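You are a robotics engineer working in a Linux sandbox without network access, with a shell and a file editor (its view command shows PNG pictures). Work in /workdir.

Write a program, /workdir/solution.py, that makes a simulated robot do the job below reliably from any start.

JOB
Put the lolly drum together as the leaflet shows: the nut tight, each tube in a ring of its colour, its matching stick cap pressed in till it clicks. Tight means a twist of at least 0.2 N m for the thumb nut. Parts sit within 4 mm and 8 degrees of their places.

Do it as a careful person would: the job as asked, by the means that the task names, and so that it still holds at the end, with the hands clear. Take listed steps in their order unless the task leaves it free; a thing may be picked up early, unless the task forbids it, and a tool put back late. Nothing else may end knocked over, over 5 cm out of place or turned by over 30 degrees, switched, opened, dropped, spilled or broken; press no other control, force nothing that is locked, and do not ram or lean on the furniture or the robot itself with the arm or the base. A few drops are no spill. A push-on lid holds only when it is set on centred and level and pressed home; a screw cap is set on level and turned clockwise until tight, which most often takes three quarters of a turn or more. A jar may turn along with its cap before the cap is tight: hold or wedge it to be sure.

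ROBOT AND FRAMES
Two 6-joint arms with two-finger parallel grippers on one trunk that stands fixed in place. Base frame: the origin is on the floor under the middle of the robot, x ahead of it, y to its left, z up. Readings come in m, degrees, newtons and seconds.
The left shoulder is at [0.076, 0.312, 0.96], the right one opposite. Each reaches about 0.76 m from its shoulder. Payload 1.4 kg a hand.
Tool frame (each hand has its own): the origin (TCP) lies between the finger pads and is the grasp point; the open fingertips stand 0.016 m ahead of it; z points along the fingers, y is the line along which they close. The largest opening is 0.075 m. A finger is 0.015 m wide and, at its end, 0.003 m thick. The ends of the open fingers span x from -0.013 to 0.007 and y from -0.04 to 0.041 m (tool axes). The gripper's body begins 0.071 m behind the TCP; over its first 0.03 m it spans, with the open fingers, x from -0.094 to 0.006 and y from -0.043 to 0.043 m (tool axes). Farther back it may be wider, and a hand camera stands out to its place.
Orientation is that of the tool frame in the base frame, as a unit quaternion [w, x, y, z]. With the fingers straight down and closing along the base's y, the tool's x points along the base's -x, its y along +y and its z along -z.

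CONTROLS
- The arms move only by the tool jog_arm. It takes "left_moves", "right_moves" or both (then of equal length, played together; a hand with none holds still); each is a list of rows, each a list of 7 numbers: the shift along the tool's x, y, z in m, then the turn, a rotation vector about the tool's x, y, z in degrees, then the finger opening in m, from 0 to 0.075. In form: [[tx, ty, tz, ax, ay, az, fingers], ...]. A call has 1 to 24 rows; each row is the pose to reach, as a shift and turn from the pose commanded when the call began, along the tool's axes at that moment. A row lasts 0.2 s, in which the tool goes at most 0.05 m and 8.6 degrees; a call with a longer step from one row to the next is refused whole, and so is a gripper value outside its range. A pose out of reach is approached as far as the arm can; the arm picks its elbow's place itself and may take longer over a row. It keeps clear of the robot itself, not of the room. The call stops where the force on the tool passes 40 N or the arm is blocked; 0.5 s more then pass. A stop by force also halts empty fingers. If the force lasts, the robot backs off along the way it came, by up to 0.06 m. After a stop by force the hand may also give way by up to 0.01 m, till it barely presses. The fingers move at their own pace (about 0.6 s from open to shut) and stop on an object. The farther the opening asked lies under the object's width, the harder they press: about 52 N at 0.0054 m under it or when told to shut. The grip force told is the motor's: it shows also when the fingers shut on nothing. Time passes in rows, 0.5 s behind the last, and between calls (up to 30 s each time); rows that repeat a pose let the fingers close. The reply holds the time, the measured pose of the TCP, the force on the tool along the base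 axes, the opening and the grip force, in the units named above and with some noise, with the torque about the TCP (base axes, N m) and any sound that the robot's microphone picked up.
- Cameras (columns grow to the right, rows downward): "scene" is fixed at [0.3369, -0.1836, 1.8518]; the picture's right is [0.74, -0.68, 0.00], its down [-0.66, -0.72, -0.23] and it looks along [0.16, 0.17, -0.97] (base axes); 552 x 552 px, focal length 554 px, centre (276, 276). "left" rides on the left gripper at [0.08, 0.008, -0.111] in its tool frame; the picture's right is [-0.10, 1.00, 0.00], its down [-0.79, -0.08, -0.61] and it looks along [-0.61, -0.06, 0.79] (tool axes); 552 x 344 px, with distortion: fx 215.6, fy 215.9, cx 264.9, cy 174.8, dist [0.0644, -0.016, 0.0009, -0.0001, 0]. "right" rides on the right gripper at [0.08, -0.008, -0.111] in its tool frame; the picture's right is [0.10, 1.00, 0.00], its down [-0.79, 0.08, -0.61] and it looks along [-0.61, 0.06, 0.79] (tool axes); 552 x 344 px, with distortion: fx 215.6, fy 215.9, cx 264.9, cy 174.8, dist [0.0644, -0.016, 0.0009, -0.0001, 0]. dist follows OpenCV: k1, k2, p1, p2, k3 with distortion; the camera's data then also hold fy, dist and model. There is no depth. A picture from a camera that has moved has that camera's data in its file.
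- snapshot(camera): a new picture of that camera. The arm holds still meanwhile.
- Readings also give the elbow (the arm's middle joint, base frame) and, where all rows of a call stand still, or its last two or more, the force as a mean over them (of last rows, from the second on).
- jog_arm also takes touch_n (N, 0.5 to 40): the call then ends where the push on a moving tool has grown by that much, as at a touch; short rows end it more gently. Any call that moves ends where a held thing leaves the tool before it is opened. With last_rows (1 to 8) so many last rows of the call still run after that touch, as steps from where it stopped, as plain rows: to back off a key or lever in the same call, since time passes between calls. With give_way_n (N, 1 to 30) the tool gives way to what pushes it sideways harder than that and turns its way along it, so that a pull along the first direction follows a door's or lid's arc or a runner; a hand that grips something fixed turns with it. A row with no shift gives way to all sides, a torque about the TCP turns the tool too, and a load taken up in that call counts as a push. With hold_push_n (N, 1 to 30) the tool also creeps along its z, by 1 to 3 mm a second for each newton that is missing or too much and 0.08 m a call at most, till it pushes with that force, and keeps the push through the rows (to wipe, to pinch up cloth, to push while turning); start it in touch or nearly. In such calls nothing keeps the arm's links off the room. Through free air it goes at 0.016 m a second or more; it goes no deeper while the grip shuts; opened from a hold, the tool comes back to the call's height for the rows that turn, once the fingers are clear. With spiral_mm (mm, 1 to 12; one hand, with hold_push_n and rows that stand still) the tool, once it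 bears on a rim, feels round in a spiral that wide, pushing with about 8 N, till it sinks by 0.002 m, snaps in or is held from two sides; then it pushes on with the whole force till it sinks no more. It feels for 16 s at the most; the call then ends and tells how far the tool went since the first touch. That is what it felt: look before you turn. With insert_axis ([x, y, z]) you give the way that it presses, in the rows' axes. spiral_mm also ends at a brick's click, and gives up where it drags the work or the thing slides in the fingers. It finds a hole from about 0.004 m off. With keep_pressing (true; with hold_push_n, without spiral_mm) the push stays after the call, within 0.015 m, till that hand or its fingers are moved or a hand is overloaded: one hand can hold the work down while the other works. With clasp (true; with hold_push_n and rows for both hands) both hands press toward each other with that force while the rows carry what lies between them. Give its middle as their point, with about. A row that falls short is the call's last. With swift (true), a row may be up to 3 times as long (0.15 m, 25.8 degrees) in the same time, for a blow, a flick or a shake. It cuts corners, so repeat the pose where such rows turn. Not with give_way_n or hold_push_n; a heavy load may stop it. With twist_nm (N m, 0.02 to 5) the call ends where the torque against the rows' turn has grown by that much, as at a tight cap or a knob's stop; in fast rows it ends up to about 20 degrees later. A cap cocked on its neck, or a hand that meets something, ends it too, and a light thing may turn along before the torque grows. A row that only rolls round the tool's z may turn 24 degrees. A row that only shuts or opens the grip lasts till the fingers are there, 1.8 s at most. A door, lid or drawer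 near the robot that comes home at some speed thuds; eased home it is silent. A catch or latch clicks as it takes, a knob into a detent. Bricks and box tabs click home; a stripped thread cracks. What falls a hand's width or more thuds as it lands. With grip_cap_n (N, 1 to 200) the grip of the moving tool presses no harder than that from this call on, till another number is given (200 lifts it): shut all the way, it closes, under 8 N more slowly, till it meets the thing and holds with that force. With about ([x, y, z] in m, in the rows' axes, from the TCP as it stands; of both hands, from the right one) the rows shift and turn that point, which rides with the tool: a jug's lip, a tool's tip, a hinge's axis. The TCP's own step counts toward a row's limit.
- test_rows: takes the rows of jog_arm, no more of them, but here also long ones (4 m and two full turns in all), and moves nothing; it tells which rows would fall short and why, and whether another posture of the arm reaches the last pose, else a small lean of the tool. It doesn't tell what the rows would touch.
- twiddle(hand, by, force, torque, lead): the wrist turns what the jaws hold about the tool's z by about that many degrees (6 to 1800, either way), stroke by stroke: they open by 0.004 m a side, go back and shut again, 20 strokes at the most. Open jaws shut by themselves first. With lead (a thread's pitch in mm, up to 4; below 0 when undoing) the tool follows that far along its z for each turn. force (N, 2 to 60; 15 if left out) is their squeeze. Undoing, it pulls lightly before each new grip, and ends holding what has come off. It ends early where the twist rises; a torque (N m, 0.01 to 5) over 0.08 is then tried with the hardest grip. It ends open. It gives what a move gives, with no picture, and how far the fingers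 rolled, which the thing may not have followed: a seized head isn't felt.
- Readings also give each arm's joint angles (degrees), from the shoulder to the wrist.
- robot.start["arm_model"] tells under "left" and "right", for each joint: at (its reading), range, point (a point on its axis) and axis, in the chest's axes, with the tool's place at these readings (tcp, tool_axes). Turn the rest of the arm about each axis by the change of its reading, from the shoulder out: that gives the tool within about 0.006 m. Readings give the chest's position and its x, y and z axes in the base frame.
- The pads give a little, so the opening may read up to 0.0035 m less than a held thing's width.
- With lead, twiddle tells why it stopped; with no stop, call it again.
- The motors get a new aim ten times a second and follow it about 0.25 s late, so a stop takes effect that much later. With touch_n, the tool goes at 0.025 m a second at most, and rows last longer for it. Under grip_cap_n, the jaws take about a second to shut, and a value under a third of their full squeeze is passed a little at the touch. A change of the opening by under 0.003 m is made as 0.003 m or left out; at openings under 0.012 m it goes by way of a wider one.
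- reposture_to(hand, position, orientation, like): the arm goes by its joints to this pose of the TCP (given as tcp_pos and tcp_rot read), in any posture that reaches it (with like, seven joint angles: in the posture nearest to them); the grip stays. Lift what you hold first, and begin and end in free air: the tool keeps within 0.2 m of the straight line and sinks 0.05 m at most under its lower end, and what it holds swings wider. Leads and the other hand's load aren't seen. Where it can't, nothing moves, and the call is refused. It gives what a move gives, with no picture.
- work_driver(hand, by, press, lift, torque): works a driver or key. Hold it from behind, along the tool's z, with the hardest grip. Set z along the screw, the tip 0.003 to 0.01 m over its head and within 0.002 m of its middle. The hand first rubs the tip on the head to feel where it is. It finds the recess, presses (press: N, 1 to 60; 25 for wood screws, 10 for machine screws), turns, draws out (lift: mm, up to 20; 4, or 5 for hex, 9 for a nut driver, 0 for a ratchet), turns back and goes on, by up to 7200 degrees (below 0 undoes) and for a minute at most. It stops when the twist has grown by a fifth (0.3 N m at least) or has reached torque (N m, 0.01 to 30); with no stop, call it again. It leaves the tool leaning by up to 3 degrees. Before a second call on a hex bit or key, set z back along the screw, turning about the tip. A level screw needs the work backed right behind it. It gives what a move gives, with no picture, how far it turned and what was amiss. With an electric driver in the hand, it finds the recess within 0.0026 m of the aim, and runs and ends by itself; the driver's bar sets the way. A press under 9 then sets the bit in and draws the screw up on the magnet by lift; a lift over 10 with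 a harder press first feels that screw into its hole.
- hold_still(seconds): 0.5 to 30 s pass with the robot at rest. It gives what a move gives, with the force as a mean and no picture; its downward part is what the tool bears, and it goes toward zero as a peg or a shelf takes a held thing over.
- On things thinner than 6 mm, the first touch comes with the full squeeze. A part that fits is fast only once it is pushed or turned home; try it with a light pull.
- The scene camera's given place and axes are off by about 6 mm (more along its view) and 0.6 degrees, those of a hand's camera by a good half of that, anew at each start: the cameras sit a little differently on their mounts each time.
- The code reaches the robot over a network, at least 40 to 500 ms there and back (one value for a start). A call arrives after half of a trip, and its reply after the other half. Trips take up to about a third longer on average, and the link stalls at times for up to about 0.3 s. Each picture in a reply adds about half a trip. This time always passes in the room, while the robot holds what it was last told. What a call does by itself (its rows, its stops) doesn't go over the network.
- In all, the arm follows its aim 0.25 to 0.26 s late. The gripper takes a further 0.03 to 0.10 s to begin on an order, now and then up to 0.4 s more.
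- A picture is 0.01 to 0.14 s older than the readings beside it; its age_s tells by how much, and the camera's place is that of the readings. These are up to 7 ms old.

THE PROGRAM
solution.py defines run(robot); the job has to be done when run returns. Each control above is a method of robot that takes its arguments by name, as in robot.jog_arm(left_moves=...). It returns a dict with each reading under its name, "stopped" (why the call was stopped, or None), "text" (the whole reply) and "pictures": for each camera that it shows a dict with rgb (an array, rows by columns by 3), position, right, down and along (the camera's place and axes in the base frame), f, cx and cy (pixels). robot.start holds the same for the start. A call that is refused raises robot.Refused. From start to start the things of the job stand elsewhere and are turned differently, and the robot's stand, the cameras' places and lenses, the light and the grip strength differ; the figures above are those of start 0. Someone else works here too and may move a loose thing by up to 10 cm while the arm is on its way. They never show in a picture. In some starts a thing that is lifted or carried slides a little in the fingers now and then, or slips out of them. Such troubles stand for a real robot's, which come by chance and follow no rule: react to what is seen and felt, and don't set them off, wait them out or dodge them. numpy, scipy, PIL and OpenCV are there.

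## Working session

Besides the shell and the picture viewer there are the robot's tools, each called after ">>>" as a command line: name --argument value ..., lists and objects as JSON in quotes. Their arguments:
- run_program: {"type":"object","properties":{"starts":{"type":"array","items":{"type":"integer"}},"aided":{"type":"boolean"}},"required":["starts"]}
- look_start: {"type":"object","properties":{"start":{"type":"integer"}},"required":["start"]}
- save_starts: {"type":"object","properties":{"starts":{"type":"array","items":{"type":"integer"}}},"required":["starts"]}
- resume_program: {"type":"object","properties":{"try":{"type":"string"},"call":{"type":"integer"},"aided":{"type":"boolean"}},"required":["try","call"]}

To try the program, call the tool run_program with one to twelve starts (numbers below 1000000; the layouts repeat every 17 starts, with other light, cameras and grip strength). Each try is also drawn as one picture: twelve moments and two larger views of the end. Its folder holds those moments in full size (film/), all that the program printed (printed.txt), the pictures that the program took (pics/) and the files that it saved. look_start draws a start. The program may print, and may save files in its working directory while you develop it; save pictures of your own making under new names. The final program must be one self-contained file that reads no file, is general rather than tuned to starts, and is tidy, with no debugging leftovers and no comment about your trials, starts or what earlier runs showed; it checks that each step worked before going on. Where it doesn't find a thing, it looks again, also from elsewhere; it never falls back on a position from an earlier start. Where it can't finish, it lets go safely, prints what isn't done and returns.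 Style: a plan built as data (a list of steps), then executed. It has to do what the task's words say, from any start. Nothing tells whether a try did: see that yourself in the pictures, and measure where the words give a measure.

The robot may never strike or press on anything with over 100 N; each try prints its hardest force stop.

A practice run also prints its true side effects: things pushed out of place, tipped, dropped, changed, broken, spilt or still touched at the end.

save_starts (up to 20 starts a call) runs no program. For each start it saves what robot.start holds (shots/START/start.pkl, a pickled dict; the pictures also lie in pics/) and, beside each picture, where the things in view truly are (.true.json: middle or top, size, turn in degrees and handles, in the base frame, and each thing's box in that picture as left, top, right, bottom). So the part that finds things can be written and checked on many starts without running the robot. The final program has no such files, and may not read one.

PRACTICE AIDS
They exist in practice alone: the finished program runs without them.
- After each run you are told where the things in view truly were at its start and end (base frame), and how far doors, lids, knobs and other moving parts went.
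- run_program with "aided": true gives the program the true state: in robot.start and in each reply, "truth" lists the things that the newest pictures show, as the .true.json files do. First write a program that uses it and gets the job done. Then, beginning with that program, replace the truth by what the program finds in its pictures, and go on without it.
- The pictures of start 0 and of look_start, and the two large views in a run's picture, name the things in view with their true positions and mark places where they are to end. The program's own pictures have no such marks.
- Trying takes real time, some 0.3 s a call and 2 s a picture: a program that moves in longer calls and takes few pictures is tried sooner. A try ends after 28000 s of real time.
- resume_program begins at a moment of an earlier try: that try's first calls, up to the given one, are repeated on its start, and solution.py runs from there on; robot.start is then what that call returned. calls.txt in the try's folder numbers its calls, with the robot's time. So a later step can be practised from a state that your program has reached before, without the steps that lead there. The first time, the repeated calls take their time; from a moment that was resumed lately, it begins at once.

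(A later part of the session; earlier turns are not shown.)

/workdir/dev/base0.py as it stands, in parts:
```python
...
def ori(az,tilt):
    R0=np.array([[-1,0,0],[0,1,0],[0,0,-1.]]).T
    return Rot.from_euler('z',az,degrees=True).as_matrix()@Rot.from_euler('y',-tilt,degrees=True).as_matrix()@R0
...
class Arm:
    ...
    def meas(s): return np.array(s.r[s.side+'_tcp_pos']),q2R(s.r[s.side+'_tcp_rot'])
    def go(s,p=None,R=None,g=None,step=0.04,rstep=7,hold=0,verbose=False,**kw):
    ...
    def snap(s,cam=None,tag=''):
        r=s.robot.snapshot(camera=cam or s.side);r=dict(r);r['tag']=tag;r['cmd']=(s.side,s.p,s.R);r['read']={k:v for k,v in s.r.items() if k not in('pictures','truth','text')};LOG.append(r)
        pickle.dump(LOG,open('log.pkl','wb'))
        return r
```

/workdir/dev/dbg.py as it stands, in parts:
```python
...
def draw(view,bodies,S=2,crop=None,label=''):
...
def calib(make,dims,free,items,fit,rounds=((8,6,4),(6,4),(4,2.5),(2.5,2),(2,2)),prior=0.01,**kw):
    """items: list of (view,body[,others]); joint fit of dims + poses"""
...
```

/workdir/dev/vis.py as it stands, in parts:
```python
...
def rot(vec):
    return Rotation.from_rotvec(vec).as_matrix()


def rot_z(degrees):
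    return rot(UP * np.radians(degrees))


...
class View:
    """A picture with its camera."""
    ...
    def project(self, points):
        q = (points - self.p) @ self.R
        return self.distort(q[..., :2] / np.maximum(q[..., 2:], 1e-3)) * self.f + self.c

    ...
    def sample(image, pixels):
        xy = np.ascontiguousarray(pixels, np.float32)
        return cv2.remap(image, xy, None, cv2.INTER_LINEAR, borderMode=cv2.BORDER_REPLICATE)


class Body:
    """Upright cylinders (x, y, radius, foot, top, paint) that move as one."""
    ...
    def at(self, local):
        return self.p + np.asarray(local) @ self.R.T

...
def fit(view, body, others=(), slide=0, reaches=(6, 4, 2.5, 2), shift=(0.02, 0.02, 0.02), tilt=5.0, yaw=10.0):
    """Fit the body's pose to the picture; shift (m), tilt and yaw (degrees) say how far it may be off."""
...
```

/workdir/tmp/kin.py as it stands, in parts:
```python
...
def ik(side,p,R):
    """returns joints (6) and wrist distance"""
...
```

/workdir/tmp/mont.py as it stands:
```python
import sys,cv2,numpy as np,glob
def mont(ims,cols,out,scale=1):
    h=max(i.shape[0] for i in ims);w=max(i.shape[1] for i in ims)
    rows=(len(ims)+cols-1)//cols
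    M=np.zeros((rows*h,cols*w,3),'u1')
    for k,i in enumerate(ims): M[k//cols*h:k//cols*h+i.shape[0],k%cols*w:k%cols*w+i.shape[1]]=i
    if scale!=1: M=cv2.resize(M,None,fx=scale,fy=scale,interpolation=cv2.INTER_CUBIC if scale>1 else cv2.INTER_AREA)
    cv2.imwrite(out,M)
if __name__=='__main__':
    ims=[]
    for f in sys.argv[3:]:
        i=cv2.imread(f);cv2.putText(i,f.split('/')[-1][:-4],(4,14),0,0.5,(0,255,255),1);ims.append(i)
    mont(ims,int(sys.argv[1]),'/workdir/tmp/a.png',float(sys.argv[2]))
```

View /workdir/tmp/a.png

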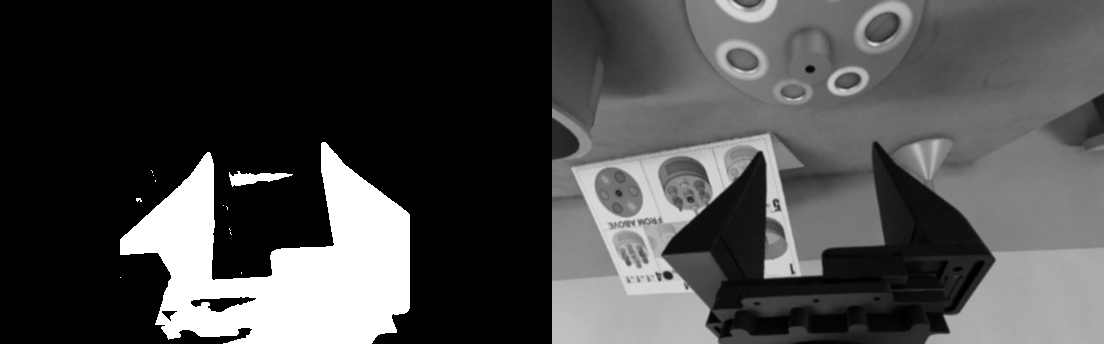

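```bash
cd /workdir; cat > tmp/v3.py <<'EOF'
import sys;sys.path[:0]=['/workdir/dev']
from dbg import *
from vis import *
import json
def drum(R,Ri,H,rp,zp,rs,zs,top,lip):
    return [(0,0,R,H-lip,H,'shiny'),(0,0,Ri,H,H+1e-4,'inside'),(0,0,rp,zp-1e-4,zp,'shiny'),(0,0,rs,zs,top,'stud')]
def make(**d):
    L=drum(**d);L[2]=L[2][:3]+(max(d['zp'],d['H']+3e-4)-1e-4,max(d['zp'],d['H']+3e-4),'shiny');return L
dims=dict(R=.095,Ri=.089,H=.093,rp=.014,zp=.094,rs=.003,zs=.121,top=.134,lip=.003)
items=[];tr=[]
err={('005_start0','left'):([1.6,3,-.8],[0,-2,-9]),('005_start0','right'):([-1.8,2.3,0],[1,-2,-9]),('005_start10','left'):([.3,-.5,0],[0,-1,3]),('005_start10','right'):([-1.7,2.5,-1.2],[0,-3,-5])}
for run in ('005_start0','005_start10'):
    log=pickle.load(open(f'runs/{run}/log.pkl','rb'))
    T=json.load(open('shots/%s/pics/000_scene.true.json'%run[9:]))['things'][0]
    for k in [11,12,13,14,22,23,24]:
        r=log[k];side=r['cmd'][0];v=View(r['pictures'][side]);tcp=np.array(r['read'][side+'_tcp_pos'])
        w,t=err[run,side];dR=rot(np.radians(w));v.p=tcp+dR@(v.p-tcp)+np.array(t)/1e3;v.R=dR@v.R
        b=Body(make(**dims),[*T['centre'][:2],0.72],rot_z(T['yaw']));tr.append((b.p.copy(),b.R))
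        fit(v,b,slide=10,reaches=(6,4),tilt=1,yaw=0.01);items.append((v,b))
calib(make,dims,['Ri','rp','rs','lip','zs','H'],items,fit,tilt=1,rounds=((4,3),(3,3),(3,2.5),(2.5,2),(2,2)),yaw=0.01)
ims=[]
for j,((v,b),(p0,R0)) in enumerate(zip(items,tr)):
    print(np.degrees(Rotation.from_matrix(b.R@R0.T).as_rotvec()).round(1),((b.at([0,0,.093])-p0-[0,0,.093])*1e3).round(1),'sup %.2f err %.2f'%(b.support,b.error),b.seen)
    if j in(0,4,7,8,11,12): ims.append(draw(v,[b],2,(540,300)))
def unwrap(v,b,r=0.093):
    a,z=np.meshgrid(np.radians(np.arange(-180,0,1/3)),np.arange(0.1,0,-0.0005))
    P=b.at(np.stack([r*np.cos(a),r*np.sin(a),z],-1));im=v.sample(v.rgb,v.project(P))[:,:,::-1].astype('u1').copy()
    for k in range(0,540,30): cv2.line(im,(k,0),(k,8),(0,255,255))
    for k in range(0,200,20): cv2.line(im,(0,k),(8,k),(0,255,255))
    return im
def topv(v,b,z):
    x,y=np.meshgrid(np.arange(-.0225,.0225,.00025),np.arange(.0225,-.0225,-.00025))
    im=v.sample(v.rgb,v.project(b.at(np.stack([x,y,x*0+z],-1))))[:,:,::-1].astype('u1').copy()
    for k in range(10,180,20): cv2.line(im,(k,0),(k,6),(0,255,255));cv2.line(im,(0,k),(6,k),(0,255,255))
    return im
ims+=[unwrap(*items[j]) for j in(0,4,11)]
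ims+=[np.hstack([topv(*items[j],z) for z in(dims['H'],dims['H']+.008,dims['H']+.011)]) for j in(1,8,10)]
mont(ims,3,'tmp/a.png')
pickle.dump(items,open('tmp/drumitems.pkl','wb'))
EOF
python3 tmp/v3.py
```

```text
{'R': 95.0, 'Ri': np.float64(88.66), 'H': np.float64(93.23), 'rp': np.float64(15.66), 'zp': 94.0, 'rs': np.float64(3.21), 'zs': np.float64(121.26), 'top': 134.0, 'lip': np.float64(0.48)} sd [ 0.06  0.08  0.08 10.    0.2   0.11]
[-0.7  0.1 -0. ] [-6.6 -6.9  2.2] sup 0.71 err 0.30 266
[-1.1  0.2  0. ] [-6.1 -7.1  4.3] sup 0.58 err 0.34 180
[-0.8  0.5 -0. ] [-4.4 -0.3  4. ] sup 0.62 err 0.30 196
[-1.3  0.1 -0. ] [ -6.5 -11.4   2.5] sup 0.55 err 0.35 175
[0.3 0.2 0. ] [-5.6  0.8  3.9] sup 0.42 err 0.32 156
[0.4 0.3 0. ] [-6.4  0.1  6.3] sup 0.35 err 0.36 126
[ 0.2 -0.2  0. ] [-1.8 -6.7  5.6] sup 0.26 err 0.36 89
[ 0.  0. -0.] [-5.3  2.1  2.5] sup 0.56 err 0.21 211
[-0.2  0.1 -0. ] [-2.7  1.3  1.3] sup 0.48 err 0.38 138
[-0.7  0.2 -0. ] [-1.4  3.   1.7] sup 0.32 err 0.26 97
[ 0.2 -1.2  0. ] [-3.4 -0.3  1.1] sup 0.18 err 0.33 54
[0.8 0.9 0. ] [-8.5  3.6  2.3] sup 0.37 err 0.31 137
[0.5 0.4 0. ] [-8.2  3.1  4.4] sup 0.25 err 0.38 83
[ 0.2 -0.2  0. ] [-5.3 -3.   4.9] sup 0.18 err 0.42 64
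```

View /workdir/tmp/a.png

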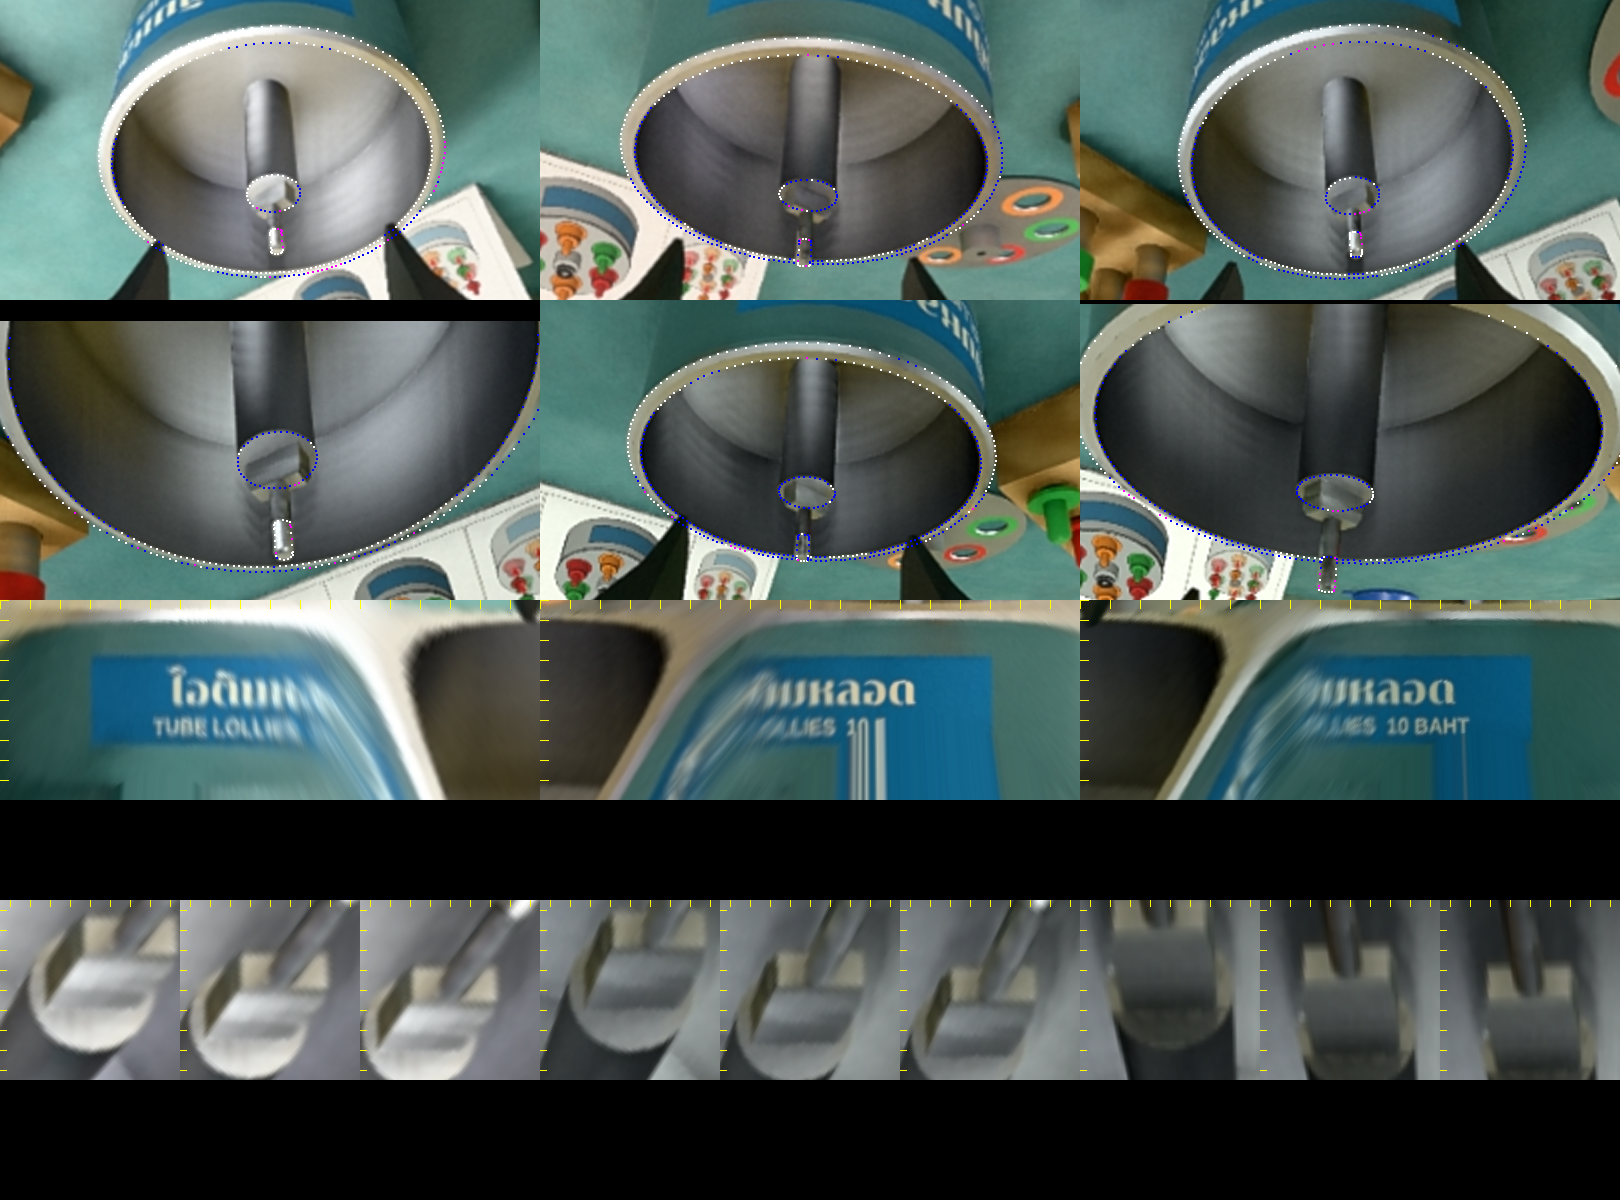

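```bash
cd /workdir
cat > dev/e4.py <<'EOF'
def run(robot):
    L=Arm(robot,'left')
    def show(tag,r=None):
        r=r or L.r;L.r=r;p,R=L.meas();z=R[:,2]
        print(tag,'p',(p*1e3).round(1),'tilt %.1f'%np.degrees(np.arccos(-z[2])),'q',r['left_joint angles'],'F',r['left_contact_force'],'T',r['left_wrist_torque'],r['stopped'],[l for l in r['text'].split('\n') if not l.startswith(('left_','right_','t:','chest','left j'))])
    L.go([0.45,0.5,0.9],ori(20,30),g=0)
    L.go([0.57,0.52,0.77],ori(20,30),hold=2);show('hover')
    L.go([0.57,0.52,0.70],step=0.004,touch_n=3);show('touch')
    L.go(hold=3);show('zero')
    p=L.p.copy()
    for d in (10,20,40,60,80):
        L.go(p-[0,0,d/1e3],step=0.005,hold=3);show('off%d'%d)
    L.go(p+[0,0,0.04],hold=2);show('up')
    L.go(p+[0,0,0.005],step=0.005,hold=2);show('near')
    ax=list(map(float,L.R.T@[0,0,-1]))
    for f in (5,20):
        try:
            show('push%d'%f,robot.jog_arm(left_moves=[[0,0,0,0,0,0,0]]*15,hold_push_n=f,insert_axis=ax))
            show('zero',robot.jog_arm(left_moves=[[0,0,0,0,0,0,0]]*3))
        except robot.Refused as e: print(e)
    L.p,L.R=L.meas()
    L.go(L.p+[0,0,0.06],hold=2);show('up60')
    L.go([0.5,0.45,0.93],ori(0,30),g=0.06)
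    d=np.array([t for t in robot.start['truth'] if t['name']=='lolly drum'][0]['centre'])
    L.go([d[0]-0.03,d[1]+0.015,0.90],ori(-25,40))
    L.go([d[0],d[1],0.87],hold=1);L.go([d[0],d[1],0.803],step=0.01,hold=2);show('at post');L.snap()
    L.go(g=0,hold=6);show('grip');print(L.r['left_opening'],L.r['left_grasp_force'])
    for k in range(4):
        L.go(L.p+[-0.02,0,0],step=0.005,hold=1);show('drag');print([(t['centre'],t['yaw'],t['tilt']) for t in L.r['truth'] if t['name']=='lolly drum'])
    for k in range(3):
        L.go(L.p+[0,0,0.015],step=0.005,hold=3);show('lift');print([(t['centre'],t['yaw'],t['tilt']) for t in L.r['truth'] if t['name']=='lolly drum'])
    L.go(L.p-[0,0,0.045],step=0.005,hold=3);show('down')
    L.go(g=0.06,hold=4);L.go(L.p+[0,0,0.12])
EOF
cat dev/base0.py dev/e4.py > solution.py
```

```text
(no output)
```

>>> run_program --starts '[6]' --aided true

```text
start 6: the program ran to its end; ended at 63 s after 32 calls; force stops 0; side effects: none; picture: runs/006_start6/film.png
truly, at the start (base frame, m): lolly drum middle [0.608, 0.041, 0.787], turned -97.0 degrees; drum plate middle [0.668, 0.284, 0.734], turned -93.0 degrees; red lolly tube middle [0.543, -0.159, 0.774], turned -107.0 degrees; green lolly tube middle [0.482, -0.141, 0.774], turned -107.0 degrees; orange lolly tube middle [0.524, -0.221, 0.774], turned -107.0 degrees; red lolly tube middle [0.444, -0.263, 0.774], turned -107.0 degrees; green lolly tube middle [0.505, -0.282, 0.774], turned -107.0 degrees; orange lolly tube middle [0.463, -0.202, 0.774], turned -107.0 degrees; thumb nut middle [0.464, -0.062, 0.728], turned -100.0 degrees; red stick cap middle [0.448, 0.222, 0.771], turned -92.0 degrees; green stick cap middle [0.504, 0.22, 0.771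], turned -92.0 degrees; orange stick cap middle [0.452, 0.33, 0.771], turned -92.0 degrees; red stick cap middle [0.506, 0.274, 0.771], turned -92.0 degrees; green stick cap middle [0.45, 0.276, 0.771], turned -92.0 degrees; orange stick cap middle [0.508, 0.328, 0.771], turned -92.0 degrees; stick holder middle [0.478, 0.275, 0.747], turned -92.0 degrees
truly, at the end (base frame, m): lolly drum middle [0.53, 0.054, 0.787], turned -90.0 degrees; drum plate middle [0.668, 0.284, 0.734], turned -93.0 degrees; red lolly tube middle [0.543, -0.159, 0.774], turned -107.0 degrees; green lolly tube middle [0.482, -0.141, 0.774], turned -107.0 degrees; orange lolly tube middle [0.524, -0.221, 0.774], turned -107.0 degrees; red lolly tube middle [0.444, -0.263, 0.774], turned -107.0 degrees; green lolly tube middle [0.505, -0.282, 0.774], turned -107.0 degrees; orange lolly tube middle [0.463, -0.202, 0.774], turned -107.0 degrees; thumb nut middle [0.464, -0.062, 0.728], turned -100.0 degrees; green stick cap middle [0.504, 0.22, 0.771], turned -92.0 degrees; orange stick cap middle [0.452, 0.33, 0.771], turned -92.0 degrees; red stick cap middle [0.506, 0.274, 0.771], turned -92.0 degrees; green stick cap middle [0.45, 0.276, 0.771], turned -92.0 degrees; orange stick cap middle [0.508, 0.328, 0.771], turned -92.0 degrees; stick holder middle [0.478, 0.275, 0.747], turned -92.0 degrees; tube holder middle [0.494, -0.211, 0.74], turned -107.0 degrees
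 []
up p [567.4 520.1 806.6] tilt 29.3 q [-23.9, 54.1, 0.0, 67.4, 29.2, 87.7, -3.3] F [0.3, 0.9, -1.6] T [0.04, -0.04, -0.01] None []
near p [571.6 521.6 787.6] tilt 30.6 q [-23.8, 55.8, 0.0, 69.3, 24.4, 87.7, -3.3] F [-0.8, 0.7, 1.6] T [-0.03, 0.07, -0.05] None []
push5 p [573.1 522.  740.5] tilt 30.7 q [-23.8, 61.1, 0.0, 70.4, 17.8, 87.7, -3.3] F [0.4, 0.8, 1.0] T [-0.03, 0.05, -0.05] None []
zero p [573.  521.9 740.4] tilt 30.7 q [-23.8, 61.1, 0.0, 70.5, 17.8, 87.7, -3.3] F [0.4, 0.6, 2.0] T [-0.03, 0.05, -0.04] None []
push20 p [572.1 522.1 731.6] tilt 29.8 q [-23.9, 62.7, 0.0, 69.2, 18.2, 87.7, -3.3] F [-16.8, -8.1, 20.8] T [0.05, 0.0, 0.0] None []
zero p [572.1 522.1 731.6] tilt 29.8 q [-23.9, 62.7, 0.0, 69.2, 18.3, 87.7, -3.3] F [-16.2, -6.3, 20.7] T [0.02, -0.04, -0.02] None []
up60 p [570.2 521.1 734.9] tilt 30.0 q [-23.9, 61.7, 0.0, 70.5, 17.9, 87.7, -3.2] F [4.9, 1.7, -2.6] T [0.02, -0.08, -0.02] None []
at post p [609.   37.  769.2] tilt 40.7 q [25.8, 62.6, 0.0, 64.9, 11.8, 90.7, 0.4] F [-2.6, 1.1, 7.4] T [-0.2, -0.45, 0.03] None []
grip p [611.1  39.  769.8] tilt 41.0 q [25.9, 62.6, 0.0, 64.9, 11.4, 91.9, -0.2] F [-2.3, 0.4, 6.1] T [0.23, 0.09, 0.02] None []
0.0318 54.1
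drag p [609.1  36.4 770. ] tilt 44.9 q [26.1, 60.2, 0.0, 72.1, 2.9, 91.5, -0.2] F [7.4, -2.1, 0.8] T [-0.01, 0.13, -0.24] None []
[([0.608, 0.04, 0.787], -97.0, 0)]
drag p [601.2  39.2 770. ] tilt 47.6 q [26.4, 57.3, 0.0, 79.7, -4.6, 92.9, 1.7] F [12.1, -1.5, -0.4] T [-0.2, 0.09, -0.12] None []
[([0.6, 0.043, 0.787], -95.0, 0)]
drag p [585.   43.2 769.7] tilt 48.1 q [27.1, 54.2, 0.0, 86.5, -8.6, 94.5, 3.1] F [12.6, -1.7, -0.2] T [-0.33, 0.04, 0.01] None []
[([0.584, 0.047, 0.787], -93.0, 0)]
drag p [566.2  46.5 769.2] tilt 47.8 q [28.1, 51.1, 0.0, 92.7, -11.4, 96.1, 4.3] F [11.7, -0.8, 0.5] T [-0.26, -0.03, 0.15] None []
[([0.566, 0.051, 0.787], -91.0, 0)]
lift p [555.1  48.2 769.6] tilt 45.2 q [28.3, 49.9, 0.0, 93.1, -7.8, 95.9, 4.7] F [9.8, -0.7, -1.4] T [-0.34, -0.05, 0.12] None []
[([0.555, 0.052, 0.787], -91.0, 0)]
lift p [543.9  50.5 770.5] tilt 42.2 q [28.6, 48.7, 0.0, 93.2, -3.8, 95.5, 4.8] F [10.6, -1.3, -2.8] T [-0.34, -0.03, 0.15] None []
[([0.543, 0.054, 0.787], -91.0, 0)]
lift p [534.   51.7 772.8] tilt 40.0 q [28.9, 47.5, 0.0, 93.6, -0.8, 95.3, 4.8] F [8.1, -1.7, -6.3] T [-0.48, -0.64, 0.16] None []
[([0.533, 0.055, 0.789], -91.0, 1)]
down p [533.5  51.7 769.6] tilt 40.4 q [28.9, 47.8, 0.0, 94.2, -2.1, 95.3, 4.8] F [-8.0, 6.9, 11.2] T [-0.95, -0.9, -0.02] None []
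```

```bash
cd /workdir; head -9 runs/006_start6/printed.txt | cut -c1-330; python3 - <<'EOF'
import sys; sys.path.insert(0,'/workdir/tmp')
from kin import *
rec=pickle.load(open('runs/004_start0/rec.pkl','rb'))
for s,p,R,r in rec[4:54:2]:
    qc,_=ik(s,p,R);qm=np.array(r[s+'_joint angles'])[[0,1,3,4,5,6]]*[-1,1,1,1,1,-1]-[0,0,0,0,90,0]
    print(((p-[.52,.05,.92])*1e3).round(),'dq',np.round(qm-qc,1).tolist())
EOF
```

```text
hover p [567.5 520.7 772.9] tilt 30.1 q [-23.9, 56.6, 0.0, 71.1, 22.2, 87.7, -3.6] F [-7.3, -2.8, 1.9] T [-0.02, -0.01, -0.06] None []
touch p [567.1 520.9 770.2] tilt 29.9 q [-23.9, 57.0, 0.0, 70.8, 22.3, 87.6, -3.7] F [-2.3, -0.9, 0.6] T [0.04, -0.04, -0.01] stopped in row 2 (left hand): the force on the tool changed by as much as was asked; the commanded pose now lies on the row's line, as far along as the tool got ["stopped in row 2 (left hand): the force o
zero p [566.9 520.6 770.2] tilt 29.8 q [-23.9, 57.0, 0.0, 70.8, 22.4, 87.7, -3.4] F [-4.2, -1.4, 0.0] T [0.02, -0.06, -0.03] None []
off10 p [567.8 520.4 765.7] tilt 29.7 q [-23.9, 57.8, 0.0, 70.5, 22.1, 87.7, -3.4] F [-4.8, -2.3, 1.5] T [0.01, 0.04, -0.05] None []
off20 p [570.9 521.6 760.7] tilt 30.5 q [-23.9, 58.5, 0.0, 70.5, 20.5, 87.7, -3.3] F [-2.4, -0.1, 1.6] T [0.02, 0.02, -0.03] None []
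off40 p [571.3 521.6 739.8] tilt 30.4 q [-23.9, 61.1, 0.0, 70.5, 18.1, 87.7, -3.3] F [-1.7, -0.2, 2.3] T [-0.01, 0.03, -0.08] None []
off60 p [571.6 521.9 733.3] tilt 30.5 q [-23.9, 62.0, 0.0, 70.5, 17.1, 87.7, -3.3] F [-6.2, -1.8, 8.2] T [-0.05, -0.03, -0.06] None []
off80 p [571.9 522.2 732.2] tilt 30.2 q [-23.9, 62.3, 0.0, 70.0, 17.5, 87.7, -3.3] F [-14.0, -5.3, 16.0] T [0.03, -0.05, -0.06] None []
up p [567.4 520.1 806.6] tilt 29.3 q [-23.9, 54.1, 0.0, 67.4, 29.2, 87.7, -3.3] F [0.3, 0.9, -1.6] T [0.04, -0.04, -0.01] None []
[0. 0. 0.] dq [-0.2, -1.1, 1.2, -1.0, 0.3, -0.4]
[0. 0. 4.] dq [-0.2, -0.8, 1.0, -0.6, 0.4, -0.4]
[0. 0. 8.] dq [-0.2, -0.7, 0.7, -0.7, 0.4, -0.4]
[ 0.  0. 12.] dq [-0.2, -0.7, 0.8, -0.6, 0.4, -0.4]
[0. 0. 8.] dq [-0.2, -0.7, -0.1, 0.2, 0.4, -0.4]
[0. 0. 4.] dq [-0.1, -0.7, -0.4, 0.5, 0.4, -0.4]
[0. 0. 0.] dq [-0.1, -0.7, -0.4, 0.2, 0.3, -0.3]
[ 0.  0. -4.] dq [-0.1, -0.7, -0.4, 0.4, 0.4, -0.4]
[ 0.  0. -8.] dq [-0.1, -0.7, -0.3, 0.3, 0.4, -0.3]
[  0.   0. -12.] dq [-0.1, -0.8, -0.4, 0.5, 0.3, -0.3]
[ 0.  0. -8.] dq [-0.1, -0.6, 0.3, -0.3, 0.3, -0.3]
[ 0.  0. -4.] dq [-0.2, -0.5, 0.7, -0.5, 0.4, -0.3]
[0. 0. 0.] dq [-0.1, -0.6, 0.8, -0.7, 0.3, -0.3]
[4. 0. 0.] dq [-0.2, -1.0, 1.1, -0.7, 0.4, -0.4]
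[8. 0. 0.] dq [-0.3, -0.9, 1.0, -0.7, 0.4, -0.4]
[12.  0.  0.] dq [-0.2, -1.0, 1.1, -0.7, 0.3, -0.4]
[8. 0. 0.] dq [-0.1, 0.1, -0.2, -0.0, 0.3, -0.2]
[4. 0. 0.] dq [0.1, 0.9, -0.0, 0.2, 0.2, -0.1]
[0. 0. 0.] dq [0.2, 0.8, -0.2, 0.2, 0.1, 0.1]
[-4.  0.  0.] dq [0.3, 1.0, -0.3, 0.4, -0.0, 0.2]
[-8.  0.  0.] dq [0.3, 0.8, -0.3, 0.4, -0.0, 0.3]
[-12.   0.   0.] dq [0.4, 0.9, -0.3, 0.3, -0.1, 0.3]
[-8.  0.  0.] dq [0.1, -0.0, 1.2, -0.3, -0.0, 0.1]
[-4.  0.  0.] dq [0.1, -0.9, 1.1, -0.7, -0.0, -0.1]
[0. 0. 0.] dq [-0.0, -1.0, 1.0, -0.7, 0.1, -0.3]
```

```bash
cd /workdir
cat > tmp/k1.py <<'EOF'
import sys; sys.path.insert(0,'/workdir/tmp')
from kin import *
np.set_printoptions(precision=2,suppress=True,linewidth=200)
def jac(s,p,R):
    A=np.zeros((6,6));q0,_=ik(s,p,R)
    for k in range(6):
        e=np.zeros(6);e[k]=1e-6
        A[:,k]=np.radians(ik(s,p+e[:3],Rot.from_rotvec(e[3:]).as_matrix()@R)[0]-q0)/1e-6
    return np.linalg.inv(A)
rec=pickle.load(open('runs/004_start0/rec.pkl','rb'))
D=[];T=[]
for s,p,R,r in rec:
    q=r[s+'_tcp_rot'];Rm=Rot.from_quat([*q[1:],q[0]]).as_matrix();pm=np.array(r[s+'_tcp_pos'])
    qc,_=ik(s,p,R);qm=np.array(r[s+'_joint angles'])[[0,1,3,4,5,6]]*([-1,1,1,1,1,-1] if s=='left' else [1,1,1,1,-1,1])-[0,0,0,0,90 if s=='left' else -90,0]
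    if abs(qm-qc).max()>3: print('skip',s,qm,qc);continue
    D.append(np.radians(qm-qc));T.append(jac(s,pm,Rm).T@np.r_[r[s+'_contact_force'],r[s+'_wrist_torque']])
D=np.array(D);T=np.array(T)
for j in range(6):
    A=np.c_[D[:,j],np.ones(len(D))];c=np.linalg.lstsq(A,T[:,j],rcond=None)[0];print(j,c,'resid',np.std(A@c-T[:,j]).round(3),'range',T[:,j].min().round(2),T[:,j].max().round(2))
# contact data
O=ori(20,30)
for cmd,pm,tilt,W in (([.5671,.5209,.6902],[.5719,.5222,.7322],30.2,[-14,-5.3,16,.03,-.05,-.06]),([.5671,.5209,.7102],[.5716,.5219,.7333],30.5,[-6.2,-1.8,8.2,-.05,-.03,-.06]),([.5671,.5209,.7302],[.5713,.5216,.7398],30.4,[-1.7,-.2,2.3,0,.03,-.08])):
    dq=ik('left',np.array(pm),ori(20,tilt))[0]-ik('left',np.array(cmd),ori(20,29.9))[0];t=jac('left',np.array(pm),O).T@W;print(dq,t,t/np.radians(dq))
dq=ik('left',np.array([.585,.0432,.7697]),ori(-25,48.1))[0]-ik('left',np.array([.548,.041,.769]),ori(-25,40))[0];t=jac('left',np.array([.585,.0432,.7697]),ori(-25,48.1)).T@[12.6,-1.7,-.2,-.33,.04,.01];print(dq,t,t/np.radians(dq))
EOF
python3 tmp/k1.py
```

```text
0 [49.93 -0.09] resid 0.314 range -1.05 0.76
1 [-45.44  -0.1 ] resid 0.795 range -1.3 2.25
2 [151.05  -0.48] resid 0.855 range -2.9 3.9
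3 [-135.76   -0.11] resid 0.873 range -2.56 3.07
4 [-5.18 -0.01] resid 0.117 range -0.3 0.23
5 [12.62  0.01] resid 0.057 range -0.18 0.29
[-0.08 -4.81 -0.93  5.43  0.02 -0.08] [ 0.34 -5.26  0.31  2.07  0.04  0.05] [-249.61   62.7   -19.02   21.84  119.83  -36.43]
[-0.09 -2.44 -0.79  2.62  0.01 -0.1 ] [ 0.39 -2.97 -0.26  0.79  0.03  0.04] [-256.12   69.76   19.15   17.36  177.71  -25.08]
[-0.11 -0.62 -1.02  1.15  0.03 -0.11] [ 0.19 -0.85 -0.11  0.22  0.05  0.09] [-103.46   77.88    6.03   10.8   102.96  -47.85]
[  2.14   3.03  -0.96 -10.21  -1.24   1.76] [ 2.35 -2.29 -4.2  -2.41  0.45 -0.08] [ 63.09 -43.31 250.76  13.51 -20.84  -2.45]
```

```bash
cd /workdir; cat > dev/a_geo.py <<'EOF'
import cv2
import numpy as np
from scipy.spatial.transform import Rotation

UP = np.array([0.0, 0.0, 1.0])


# ---------------------------------------------------------------- geometry

def rot(vector):
    return Rotation.from_rotvec(vector).as_matrix()


def rotvec(matrix):
    return Rotation.from_matrix(matrix).as_rotvec()


def rot_z(degrees):
    return rot(UP * np.radians(degrees))


def level(heading):
    """The horizontal unit vector of a heading in degrees."""
    return np.array([np.cos(np.radians(heading)), np.sin(np.radians(heading)), 0.0])


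def between(a, b):
    """The smallest rotation that takes unit vector a to b."""
    axis = np.cross(a, b)
    return rot(axis * np.arctan2(np.linalg.norm(axis), a @ b) / max(np.linalg.norm(axis), 1e-12))


def attitude(heading, tilt):
    """Tool orientation: fingers close level and lean from straight down by tilt toward the heading."""
    return rot_z(heading) @ rot([0, -np.radians(tilt), 0]) @ np.diag([-1.0, 1.0, -1.0])


def wrap(angle, period=360.0):
    return (angle + period / 2) % period - period / 2


def flat(vector):
    return float(np.hypot(vector[0], vector[1]))


def ramp(x, zero, one):
    return np.clip((x - zero) / (one - zero), 0.0, 1.0)


class Trouble(Exception):
    """A step did not work out."""


EOF
cat > dev/c_arm.py <<'EOF'
# ---------------------------------------------------------------- arms

SHOULDER, UPPER_ARM, FOREARM, FOREARM_BEND = 0.02, 0.264, 0.2522, 0.2402
WRIST, HAND, CRANK = 0.074, 0.1662, 0.044
STIFFNESS = np.array([80.0, 80.0, 80.0, 20.0, 10.0, 10.0])
STICTION = np.radians([0.25, 0.85, 0.65, 0.5, 0.35, 0.3])
WIDEST = 0.075


class Arm:
    """One arm, steered in joint space so that its stiction and sag can be made up for."""

    def __init__(self, robot, side):
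        self.robot, self.side = robot, side
        start = robot.start
        axis = start['arm_model'][side]['point']
        self.base = np.array(start['chest position']) + (axis[0][0], axis[0][1], axis[1][2])
        self.read(start)
        self.aim = self.q.copy()
        self.grip = min(self.opening, WIDEST)
        self.lag = np.stack([np.zeros(6), STICTION], 1)
        self.lag_doubt = np.tile(np.diag(np.radians([0.2, 0.15]) ** 2), (6, 1, 1))
        self.lean = np.eye(3)
        self.mount = np.zeros(3)

    def forward(self, q):
        swing, shoulder, elbow, pitch, yaw, roll = q
        out = level(np.degrees(swing))
        fore, lean = shoulder + elbow - FOREARM_BEND, np.pi - shoulder - elbow - pitch
        link, x0 = np.sin(lean) * out - np.cos(lean) * UP, -np.cos(lean) * out - np.sin(lean) * UP
        z = np.cos(yaw) * link + np.sin(yaw) * np.cross(UP, out)
        x = np.cos(roll) * x0 + np.sin(roll) * np.cross(z, x0)
        p = (self.base + out * (SHOULDER + UPPER_ARM * np.sin(shoulder) + FOREARM * np.sin(fore))
             + UP * (UPPER_ARM * np.cos(shoulder) + FOREARM * np.cos(fore)) + WRIST * link + HAND * z + CRANK * x)
        return p, np.column_stack([x, np.cross(z, x), z])

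    def inverse(self, p, R):
        """Joint angles for a pose, and the distance from shoulder to wrist."""
        x, z = R[:, 0], R[:, 2]
        w = p - CRANK * x - HAND * z - self.base
        swing = np.arctan2(w[1], w[0])
        out = level(np.degrees(swing))
        lean = np.arctan2(z @ out, -z[2])
        a, b = w @ out - WRIST * np.sin(lean) - SHOULDER, w[2] + WRIST * np.cos(lean)
        bend = np.arccos(np.clip((a * a + b * b - UPPER_ARM ** 2 - FOREARM ** 2) / (2 * UPPER_ARM * FOREARM), -1, 0.98))
        shoulder = np.arctan2(a, b) - np.arctan2(FOREARM * np.sin(bend), UPPER_ARM + FOREARM * np.cos(bend))
        elbow = bend + FOREARM_BEND
        x0 = -np.cos(lean) * out - np.sin(lean) * UP
        return np.array([swing, shoulder, elbow, np.pi - lean - shoulder - elbow, np.arcsin(z @ np.cross(UP, out)),
                         np.arctan2(x @ np.cross(z, x0), x @ x0)]), np.hypot(a, b)

    def jacobian(self, q, point=np.zeros(3)):
        p, R = self.forward(q)
        moved = [self.forward(q + e) for e in 1e-5 * np.eye(6)]
        return np.array([[*(a + B @ point - p - R @ point), *rotvec(B @ R.T)] for a, B in moved]).T / 1e-5

    def reaches(self, p, R, stretch=0.5):
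        q, length = self.inverse(np.asarray(p, float), self.lean.T @ R)
        return length < stretch and np.all(np.abs(q[3:]) < np.radians([82, 80, 110]))

    def read(self, reply):
        """Take the readings over; the finer TCP reading refines the joint angles."""
        side, sign = self.side, (1 if self.side == 'left' else -1)
        j = np.radians(reply[side + '_joint angles'])
        q = np.array([-sign * j[0], j[1], j[3], j[4], sign * (j[5] - np.pi / 2), -sign * j[6]])
        self.q = q + np.linalg.pinv(self.jacobian(q)[:3]) @ (reply[side + '_tcp_pos'] - self.forward(q)[0])
        self.p, self.R_read = self.forward(self.q)
        self.opening = reply[side + '_opening']
        self.force, self.torque = np.array(reply[side + '_contact_force']), np.array(reply[side + '_wrist_torque'])
        self.reply = reply

    @property
    def R(self):
        """The tool's true orientation: the reading, corrected by what the camera has shown."""
        return self.lean @ self.R_read

    def send(self, aims, grips=None, **options):
        """Play joint aims as rows; False if the robot stopped early."""
        grips = [self.grip] * len(aims) if grips is None else grips
        rows, last = [], self.aim
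        for aim, grip in zip(aims, grips):
            (a, A), (b, B) = self.forward(last), self.forward(aim)
            parts = int(max(np.linalg.norm(b - a) / 0.045, np.linalg.norm(rotvec(A.T @ B)) / 0.135)) + 1
            rows += [(last + (aim - last) * k / parts, grip) for k in range(1, parts + 1)]
            last = aim
        for first in range(0, len(rows), 24):
            p, R = self.forward(self.aim)
            poses = [(*self.forward(aim), grip) for aim, grip in rows[first:first + 24]]
            moves = [[float(v) for v in (*((a - p) @ R), *np.degrees(rotvec(R.T @ B)), grip)] for a, B, grip in poses]
            self.read(self.robot.jog_arm(**{self.side + '_moves': moves}, **options))
            self.aim, self.grip = rows[first:first + 24][-1]
            if self.reply['stopped']:
                self.aim = self.q.copy()
                return False
        return True

    def follow(self, path, free=True, rest=1, **options):
        """Go through joint angles, each joint's aim leading by its sag and its stiction."""
        aims, aim, last, way = [], self.aim, self.q, np.zeros(6)
        for q in path:
            moving = np.abs(q - last) > np.radians(0.025)
            way, last = np.where(moving, np.sign(q - last), way), np.where(moving, q, last)
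            aim = np.where(moving, q + self.lag[:, 0] + way * self.lag[:, 1], aim)
            aims.append(aim)
        done = self.send(aims + [aim] * rest, **options)
        if done and free:
            for j in np.flatnonzero(way):
                h, doubt = np.array([1.0, way[j]]), self.lag_doubt[j] + np.diag(np.radians([0.06, 0.015]) ** 2)
                gain = doubt @ h / (h @ doubt @ h + np.radians(0.12) ** 2)
                self.lag[j] += gain * np.clip(self.aim[j] - self.q[j] - h @ self.lag[j], -0.04, 0.04)
                self.lag[j, 1] = np.clip(self.lag[j, 1], 0.2 * STICTION[j], 2.5 * STICTION[j])
                self.lag_doubt[j] = doubt - np.outer(gain, h @ doubt)
        return done

    def load_changed(self):
        self.lag_doubt[:, 0, 0] += np.radians(0.8) ** 2

    def line(self, poses, pace):
        """Joint angles along straight lines through poses, easing in and out."""
        poses = [(self.p, self.R_read)] + [(np.asarray(p, float), self.lean.T @ R) for p, R in poses]
        legs = [(a, A, b - a, rotvec(A.T @ B)) for (a, A), (b, B) in zip(poses, poses[1:])]
        ends = np.cumsum([0] + [max(np.linalg.norm(d), np.linalg.norm(w) * 0.3, 1e-6) for _, _, d, w in legs])
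        count = int(1.4 * ends[-1] / pace) + 1
        path = []
        for s in ends[-1] * (1 - np.cos(np.pi * np.arange(1, count + 1) / count)) / 2:
            k = min(np.searchsorted(ends, s) - 1, len(legs) - 1)
            (a, A, d, w), part = legs[k], (s - ends[k]) / (ends[k + 1] - ends[k])
            path.append(self.inverse(a + part * d, A @ rot(part * w))[0])
        return path

    def move(self, p, R=None, via=(), pace=0.035, **options):
        return self.follow(self.line([*via, (p, self.R if R is None else R)], pace), **options)

    def settle(self, goal, R, point=np.zeros(3), across=0.0005, height=0.0015, tries=5):
        """Bring a point that rides with the tool to the goal, with as little joint travel as will do."""
        for _ in range(tries):
            miss = np.concatenate([goal - self.p - self.R @ point, rotvec(R @ self.R.T)])
            if flat(miss) < across and abs(miss[2]) < height and np.linalg.norm(miss[3:]) < np.radians(1.0):
                return True
            scale = np.array([across / 3, across / 3, height / 2, *np.radians([0.5] * 3)])
            A = np.vstack([self.jacobian(self.q, point) / scale[:, None], np.eye(6) / np.radians(0.5)])
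            step = np.linalg.lstsq(A, np.concatenate([miss / scale, np.zeros(6)]), rcond=None)[0]
            self.follow([self.q + step])
        return False

    def reach(self, goal, R, point=np.zeros(3), via=(), pace=0.035, **tolerances):
        self.move(goal - R @ point, R, via, pace)
        return self.settle(goal, R, point, **tolerances)

    def bear(self, force, rows=4, point=np.zeros(3)):
        """Push with a force (base axes) from where the tool stands."""
        torques = self.jacobian(self.q, point)[:3].T @ force
        aim = self.q + self.lag[:, 0] + torques / STIFFNESS + np.clip(torques / STIFFNESS, -self.lag[:, 1], self.lag[:, 1])
        return self.send([self.aim + (aim - self.aim) * k / rows for k in range(1, rows + 1)] + [aim] * 2)

    def fingers(self, opening, rows=1, **options):
        return self.send([self.aim] * rows, [opening] * rows, **options)


EOF
cat > dev/e5.py <<'EOF'
def run(robot):
    import pickle
    np.set_printoptions(precision=1,suppress=True,linewidth=200)
    rng=np.random.default_rng(0)
    for side,c,h in(('left',[0.52,0.05,0.93],-30),('right',[0.53,0.03,0.93],35)):
        A=Arm(robot,side);c=np.array(c);R=attitude(h,34);pt=R.T@[0,0,-0.08]
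        A.move([0.4,0.25*np.sign(-h),0.97],attitude(h,20));A.move(c,R)
        res=[]
        for k in range(14):
            g=c+[0,0,-0.08]+rng.normal(size=3)*(0.02 if k%3==0 else 0.002)*[1,1,0.4]
            n0=A.reply['t'];A.move(g-R@pt,R);e0=(A.p+A.R@pt-g)*1e3
            t0=A.reply['t'];ok=A.settle(g,R,pt);e1=(A.p+A.R@pt-g)*1e3
            res.append('%s>%s %.0f'%(e0,e1,(A.reply['t']-t0)/0.95))
        print(side,' | '.join(res));print(np.degrees(A.lag.T).round(2).tolist())
        A.move([0.35,0.35*np.sign(-h),0.97],attitude(0,10))
    A=Arm.__new__(Arm);A=Arm(type('R',(),{'start':{**robot.start,**robot.hold_still(seconds=0.5)},'jog_arm':staticmethod(robot.jog_arm)})(),'left')
    A.fingers(0);out=[]
    A.move([0.45,0.5,0.9],attitude(20,30))
    for h in(20,-15,55):
        R=attitude(h,30);A.move([0.55,0.52,0.78],R);A.move([0.55,0.52,0.72],R,pace=0.008,free=False)
        for F in([0,0,-5],[0,0,-15],[0,0,-25],[6,0,-25],[-6,0,-25],[0,6,-25],[0,-6,-25],[0,0,-3]):
            A.bear(np.array(F,float));out.append((A.q,A.aim,A.force,A.torque,A.jacobian(A.q),A.lag.copy()))
            if h!=-15: print(h,F,A.p*1e3,np.degrees(rotvec(A.R@R.T)),A.force,A.reply['stopped'])
        A.move([0.55,0.52,0.78],R)
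    pickle.dump(out,open('press.pkl','wb'))
EOF
cat dev/a_geo.py dev/c_arm.py dev/e5.py > solution.py
```

```text
(no output)
```

>>> run_program --starts '[7]'

```text
start 7: the program ran to its end; ended at 232 s after 189 calls; force stops 0; side effects: none; picture: runs/007_start7/film.png
truly, at the start (base frame, m): lolly drum middle [0.589, 0.055, 0.787], turned -84.0 degrees; drum plate middle [0.664, 0.293, 0.734], turned -89.0 degrees; red lolly tube middle [0.531, -0.14, 0.774], turned -71.0 degrees; green lolly tube middle [0.471, -0.16, 0.774], turned -71.0 degrees; orange lolly tube middle [0.552, -0.2, 0.774], turned -71.0 degrees; red lolly tube middle [0.512, -0.281, 0.774], turned -71.0 degrees; green lolly tube middle [0.572, -0.261, 0.774], turned -71.0 degrees; orange lolly tube middle [0.491, -0.221, 0.774], turned -71.0 degrees; thumb nut middle [0.424, 0.028, 0.728], turned -70.0 degrees; red stick cap middle [0.441, 0.219, 0.771], turned -100.0 degrees; green stick cap middle [0.496, 0.21, 0.771], turned -100.0 degrees; orange stick cap middle [0.46, 0.326, 0.771], turned -100.0 degrees; red stick cap middle [0.506, 0.263, 0.771], turned -100.0 degrees; green stick cap middle [0.45, 0.273, 0.771], turned -100.0 degrees; orange stick cap middle [0.515, 0.316, 0.771], turned -100.0 degrees; stick holder middle [0.478, 0.268, 0.747], turned -100.0 degrees
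truly, at the end (base frame, m): lolly drum middle [0.589, 0.055, 0.787], turned -84.0 degrees; drum plate middle [0.664, 0.293, 0.734], turned -89.0 degrees; red lolly tube middle [0.531, -0.14, 0.774], turned -71.0 degrees; green lolly tube middle [0.471, -0.16, 0.774], turned -71.0 degrees; orange lolly tube middle [0.552, -0.2, 0.774], turned -71.0 degrees; red lolly tube middle [0.512, -0.281, 0.774], turned -71.0 degrees; green lolly tube middle [0.572, -0.261, 0.774], turned -71.0 degrees; orange lolly tube middle [0.491, -0.221, 0.774], turned -71.0 degrees; thumb nut middle [0.424, 0.028, 0.728], turned -70.0 degrees; red stick cap middle [0.441, 0.219, 0.771], turned -100.0 degrees; green stick cap middle [0.496, 0.21, 0.771], turned -100.0 degrees; orange stick cap middle [0.46, 0.326, 0.771], turned -100.0 degrees; red stick cap middle [0.506, 0.263, 0.771], turned -100.0 degrees; green stick cap middle [0.45, 0.273, 0.771], turned -100.0 degrees; orange stick cap middle [0.515, 0.316, 0.771], turned -100.0 degrees; stick holder middle [0.478, 0.268, 0.747], turned -100.0 degrees
.8 0.4 5.1]>[0.9 0.4 1.8] 5 | [ 0.3  3.2 -1.2]>[1.2 0.7 1. ] 5 | [ 0.  -1.4 -0. ]>[0.7 0.8 0.6] 5 | [ 1.5 -0.7  0.6]>[ 0.8 -0.   0. ] 5 | [-2.5 -1.7 -0.4]>[ 2.4 -1.   0.5] 5 | [-1.3  0.5 -0.8]>[-0.7 -0.2 -2.1] 5 | [ 1.   2.5 -1.1]>[-0.1 -0.  -0.2] 2 | [-2.  -1.1 -3.3]>[-1.   1.4 -1.1] 5
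[[-0.05, -0.14, -0.09, -0.02, 0.01, 0.02], [0.12, 0.94, 0.45, 0.23, 0.22, 0.25]]
right [-15.  -12.1 -14.4]>[ 1.7  1.7 -5. ] 5 | [4.1 0.8 5.6]>[ 0.4 -0.2 -0.4] 5 | [0.3 0.6 0.7]>[2.7 1.  4.7] 5 | [ 1.1 -0.4  2.1]>[-0.4  0.1  0.5] 4 | [-2.9 -0.4 -3. ]>[-0.4 -0.2 -0.5] 3 | [-1.9  1.  -0.1]>[-0.6  1.7  0.3] 5 | [ 2.1 -1.6  3.1]>[-0.9 -0.5  0.6] 5 | [ 3.2 -0.6 -1.4]>[ 0.1 -0.8  1.3] 5 | [-0.2  0.9  1.8]>[-0.5 -0.9  0.8] 5 | [ 0.6 -0.2  1.2]>[2.4 1.8 1.8] 5 | [0.7 1.8 1. ]>[-0.1  0.4 -1.1] 1 | [-0.7  0.9  0.4]>[ 1.7 -0.2  0.3] 5 | [ -8.2  -3.8 -11.8]>[ 5.7  4.4 12.9] 5 | [1.1 2.5 4.9]>[-0.5  0.6  0.7] 5
[[-0.17, 0.11, -0.39, 0.26, 0.1, -0.08], [0.13, 0.85, 0.3, 0.28, 0.27, 0.25]]
20 [0, 0, -5] [546.5 520.7 741.3] [-0.3  0.8 -0. ] [-0.4  0.   7.4] None
20 [0, 0, -15] [545.4 520.  738.2] [-0.   0.7  0. ] [ 1.4  0.7 17.4] None
20 [0, 0, -25] [539.1 518.3 730.2] [-0.3  1.4  0. ] [-3.5 -1.3 27.3] None
20 [6, 0, -25] [545.  517.1 734.6] [-0.1  0.4 -0.3] [-7.7 -1.4 28. ] None
20 [-6, 0, -25] [545.9 521.  741.6] [ 0.5 -1.2  0.1] [-3.6 -2.   7.3] stopped in row 6 (left hand): the arm was blocked (hand on something outside); the commanded pose is now the measured one
20 [0, 6, -25] [537.  523.1 728.5] [0.7 0.4 0.5] [ 0.5 -6.1 29.7] None
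20 [0, -6, -25] [545.5 521.2 742. ] [ 0.6 -1.8  0. ] [-3.3 -2.1  7.4] stopped in row 4 (left hand): the arm was blocked (hand on something outside); the commanded pose is now the measured one
20 [0, 0, -3] [545.2 521.5 740.8] [ 0.5 -1.7  0.1] [-1.9 -0.9 10.9] None
55 [0, 0, -5] [541.  515.6 739.9] [-0.6  2.2 -0.5] [1.  1.3 9.6] None
55 [0, 0, -15] [539.2 514.9 737.1] [-0.6  2.1 -0.6] [-2.8 -1.  18.3] None
55 [0, 0, -25] [534.6 513.2 730.7] [-0.8  2.6 -0.6] [ 0.8  0.2 28.1] None
55 [6, 0, -25] [538.2 511.8 733.4] [-0.6  1.5 -0.8] [-4.2 -0.8 29.3] None
55 [-6, 0, -25] [539.7 517.  741.2] [ 0.8  0.  -0.4] [-2.2 -1.8  8. ] stopped in row 6 (left hand): the arm was blocked (hand on something outside); the commanded pose is now the measured one
55 [0, 6, -25] [533.2 519.3 734.1] [ 0.6  0.4 -0.3] [ 2.  -4.9 27.2] None
55 [0, -6, -25] [531.8 509.8 727.3] [-0.7 -0.1 -1.2] [-1.2  2.7 27.8] None
55 [0, 0, -3] [539.6 514.5 740.7] [ 0.5 -2.3 -1.1] [-0.3 -0.2  9.3] None
```

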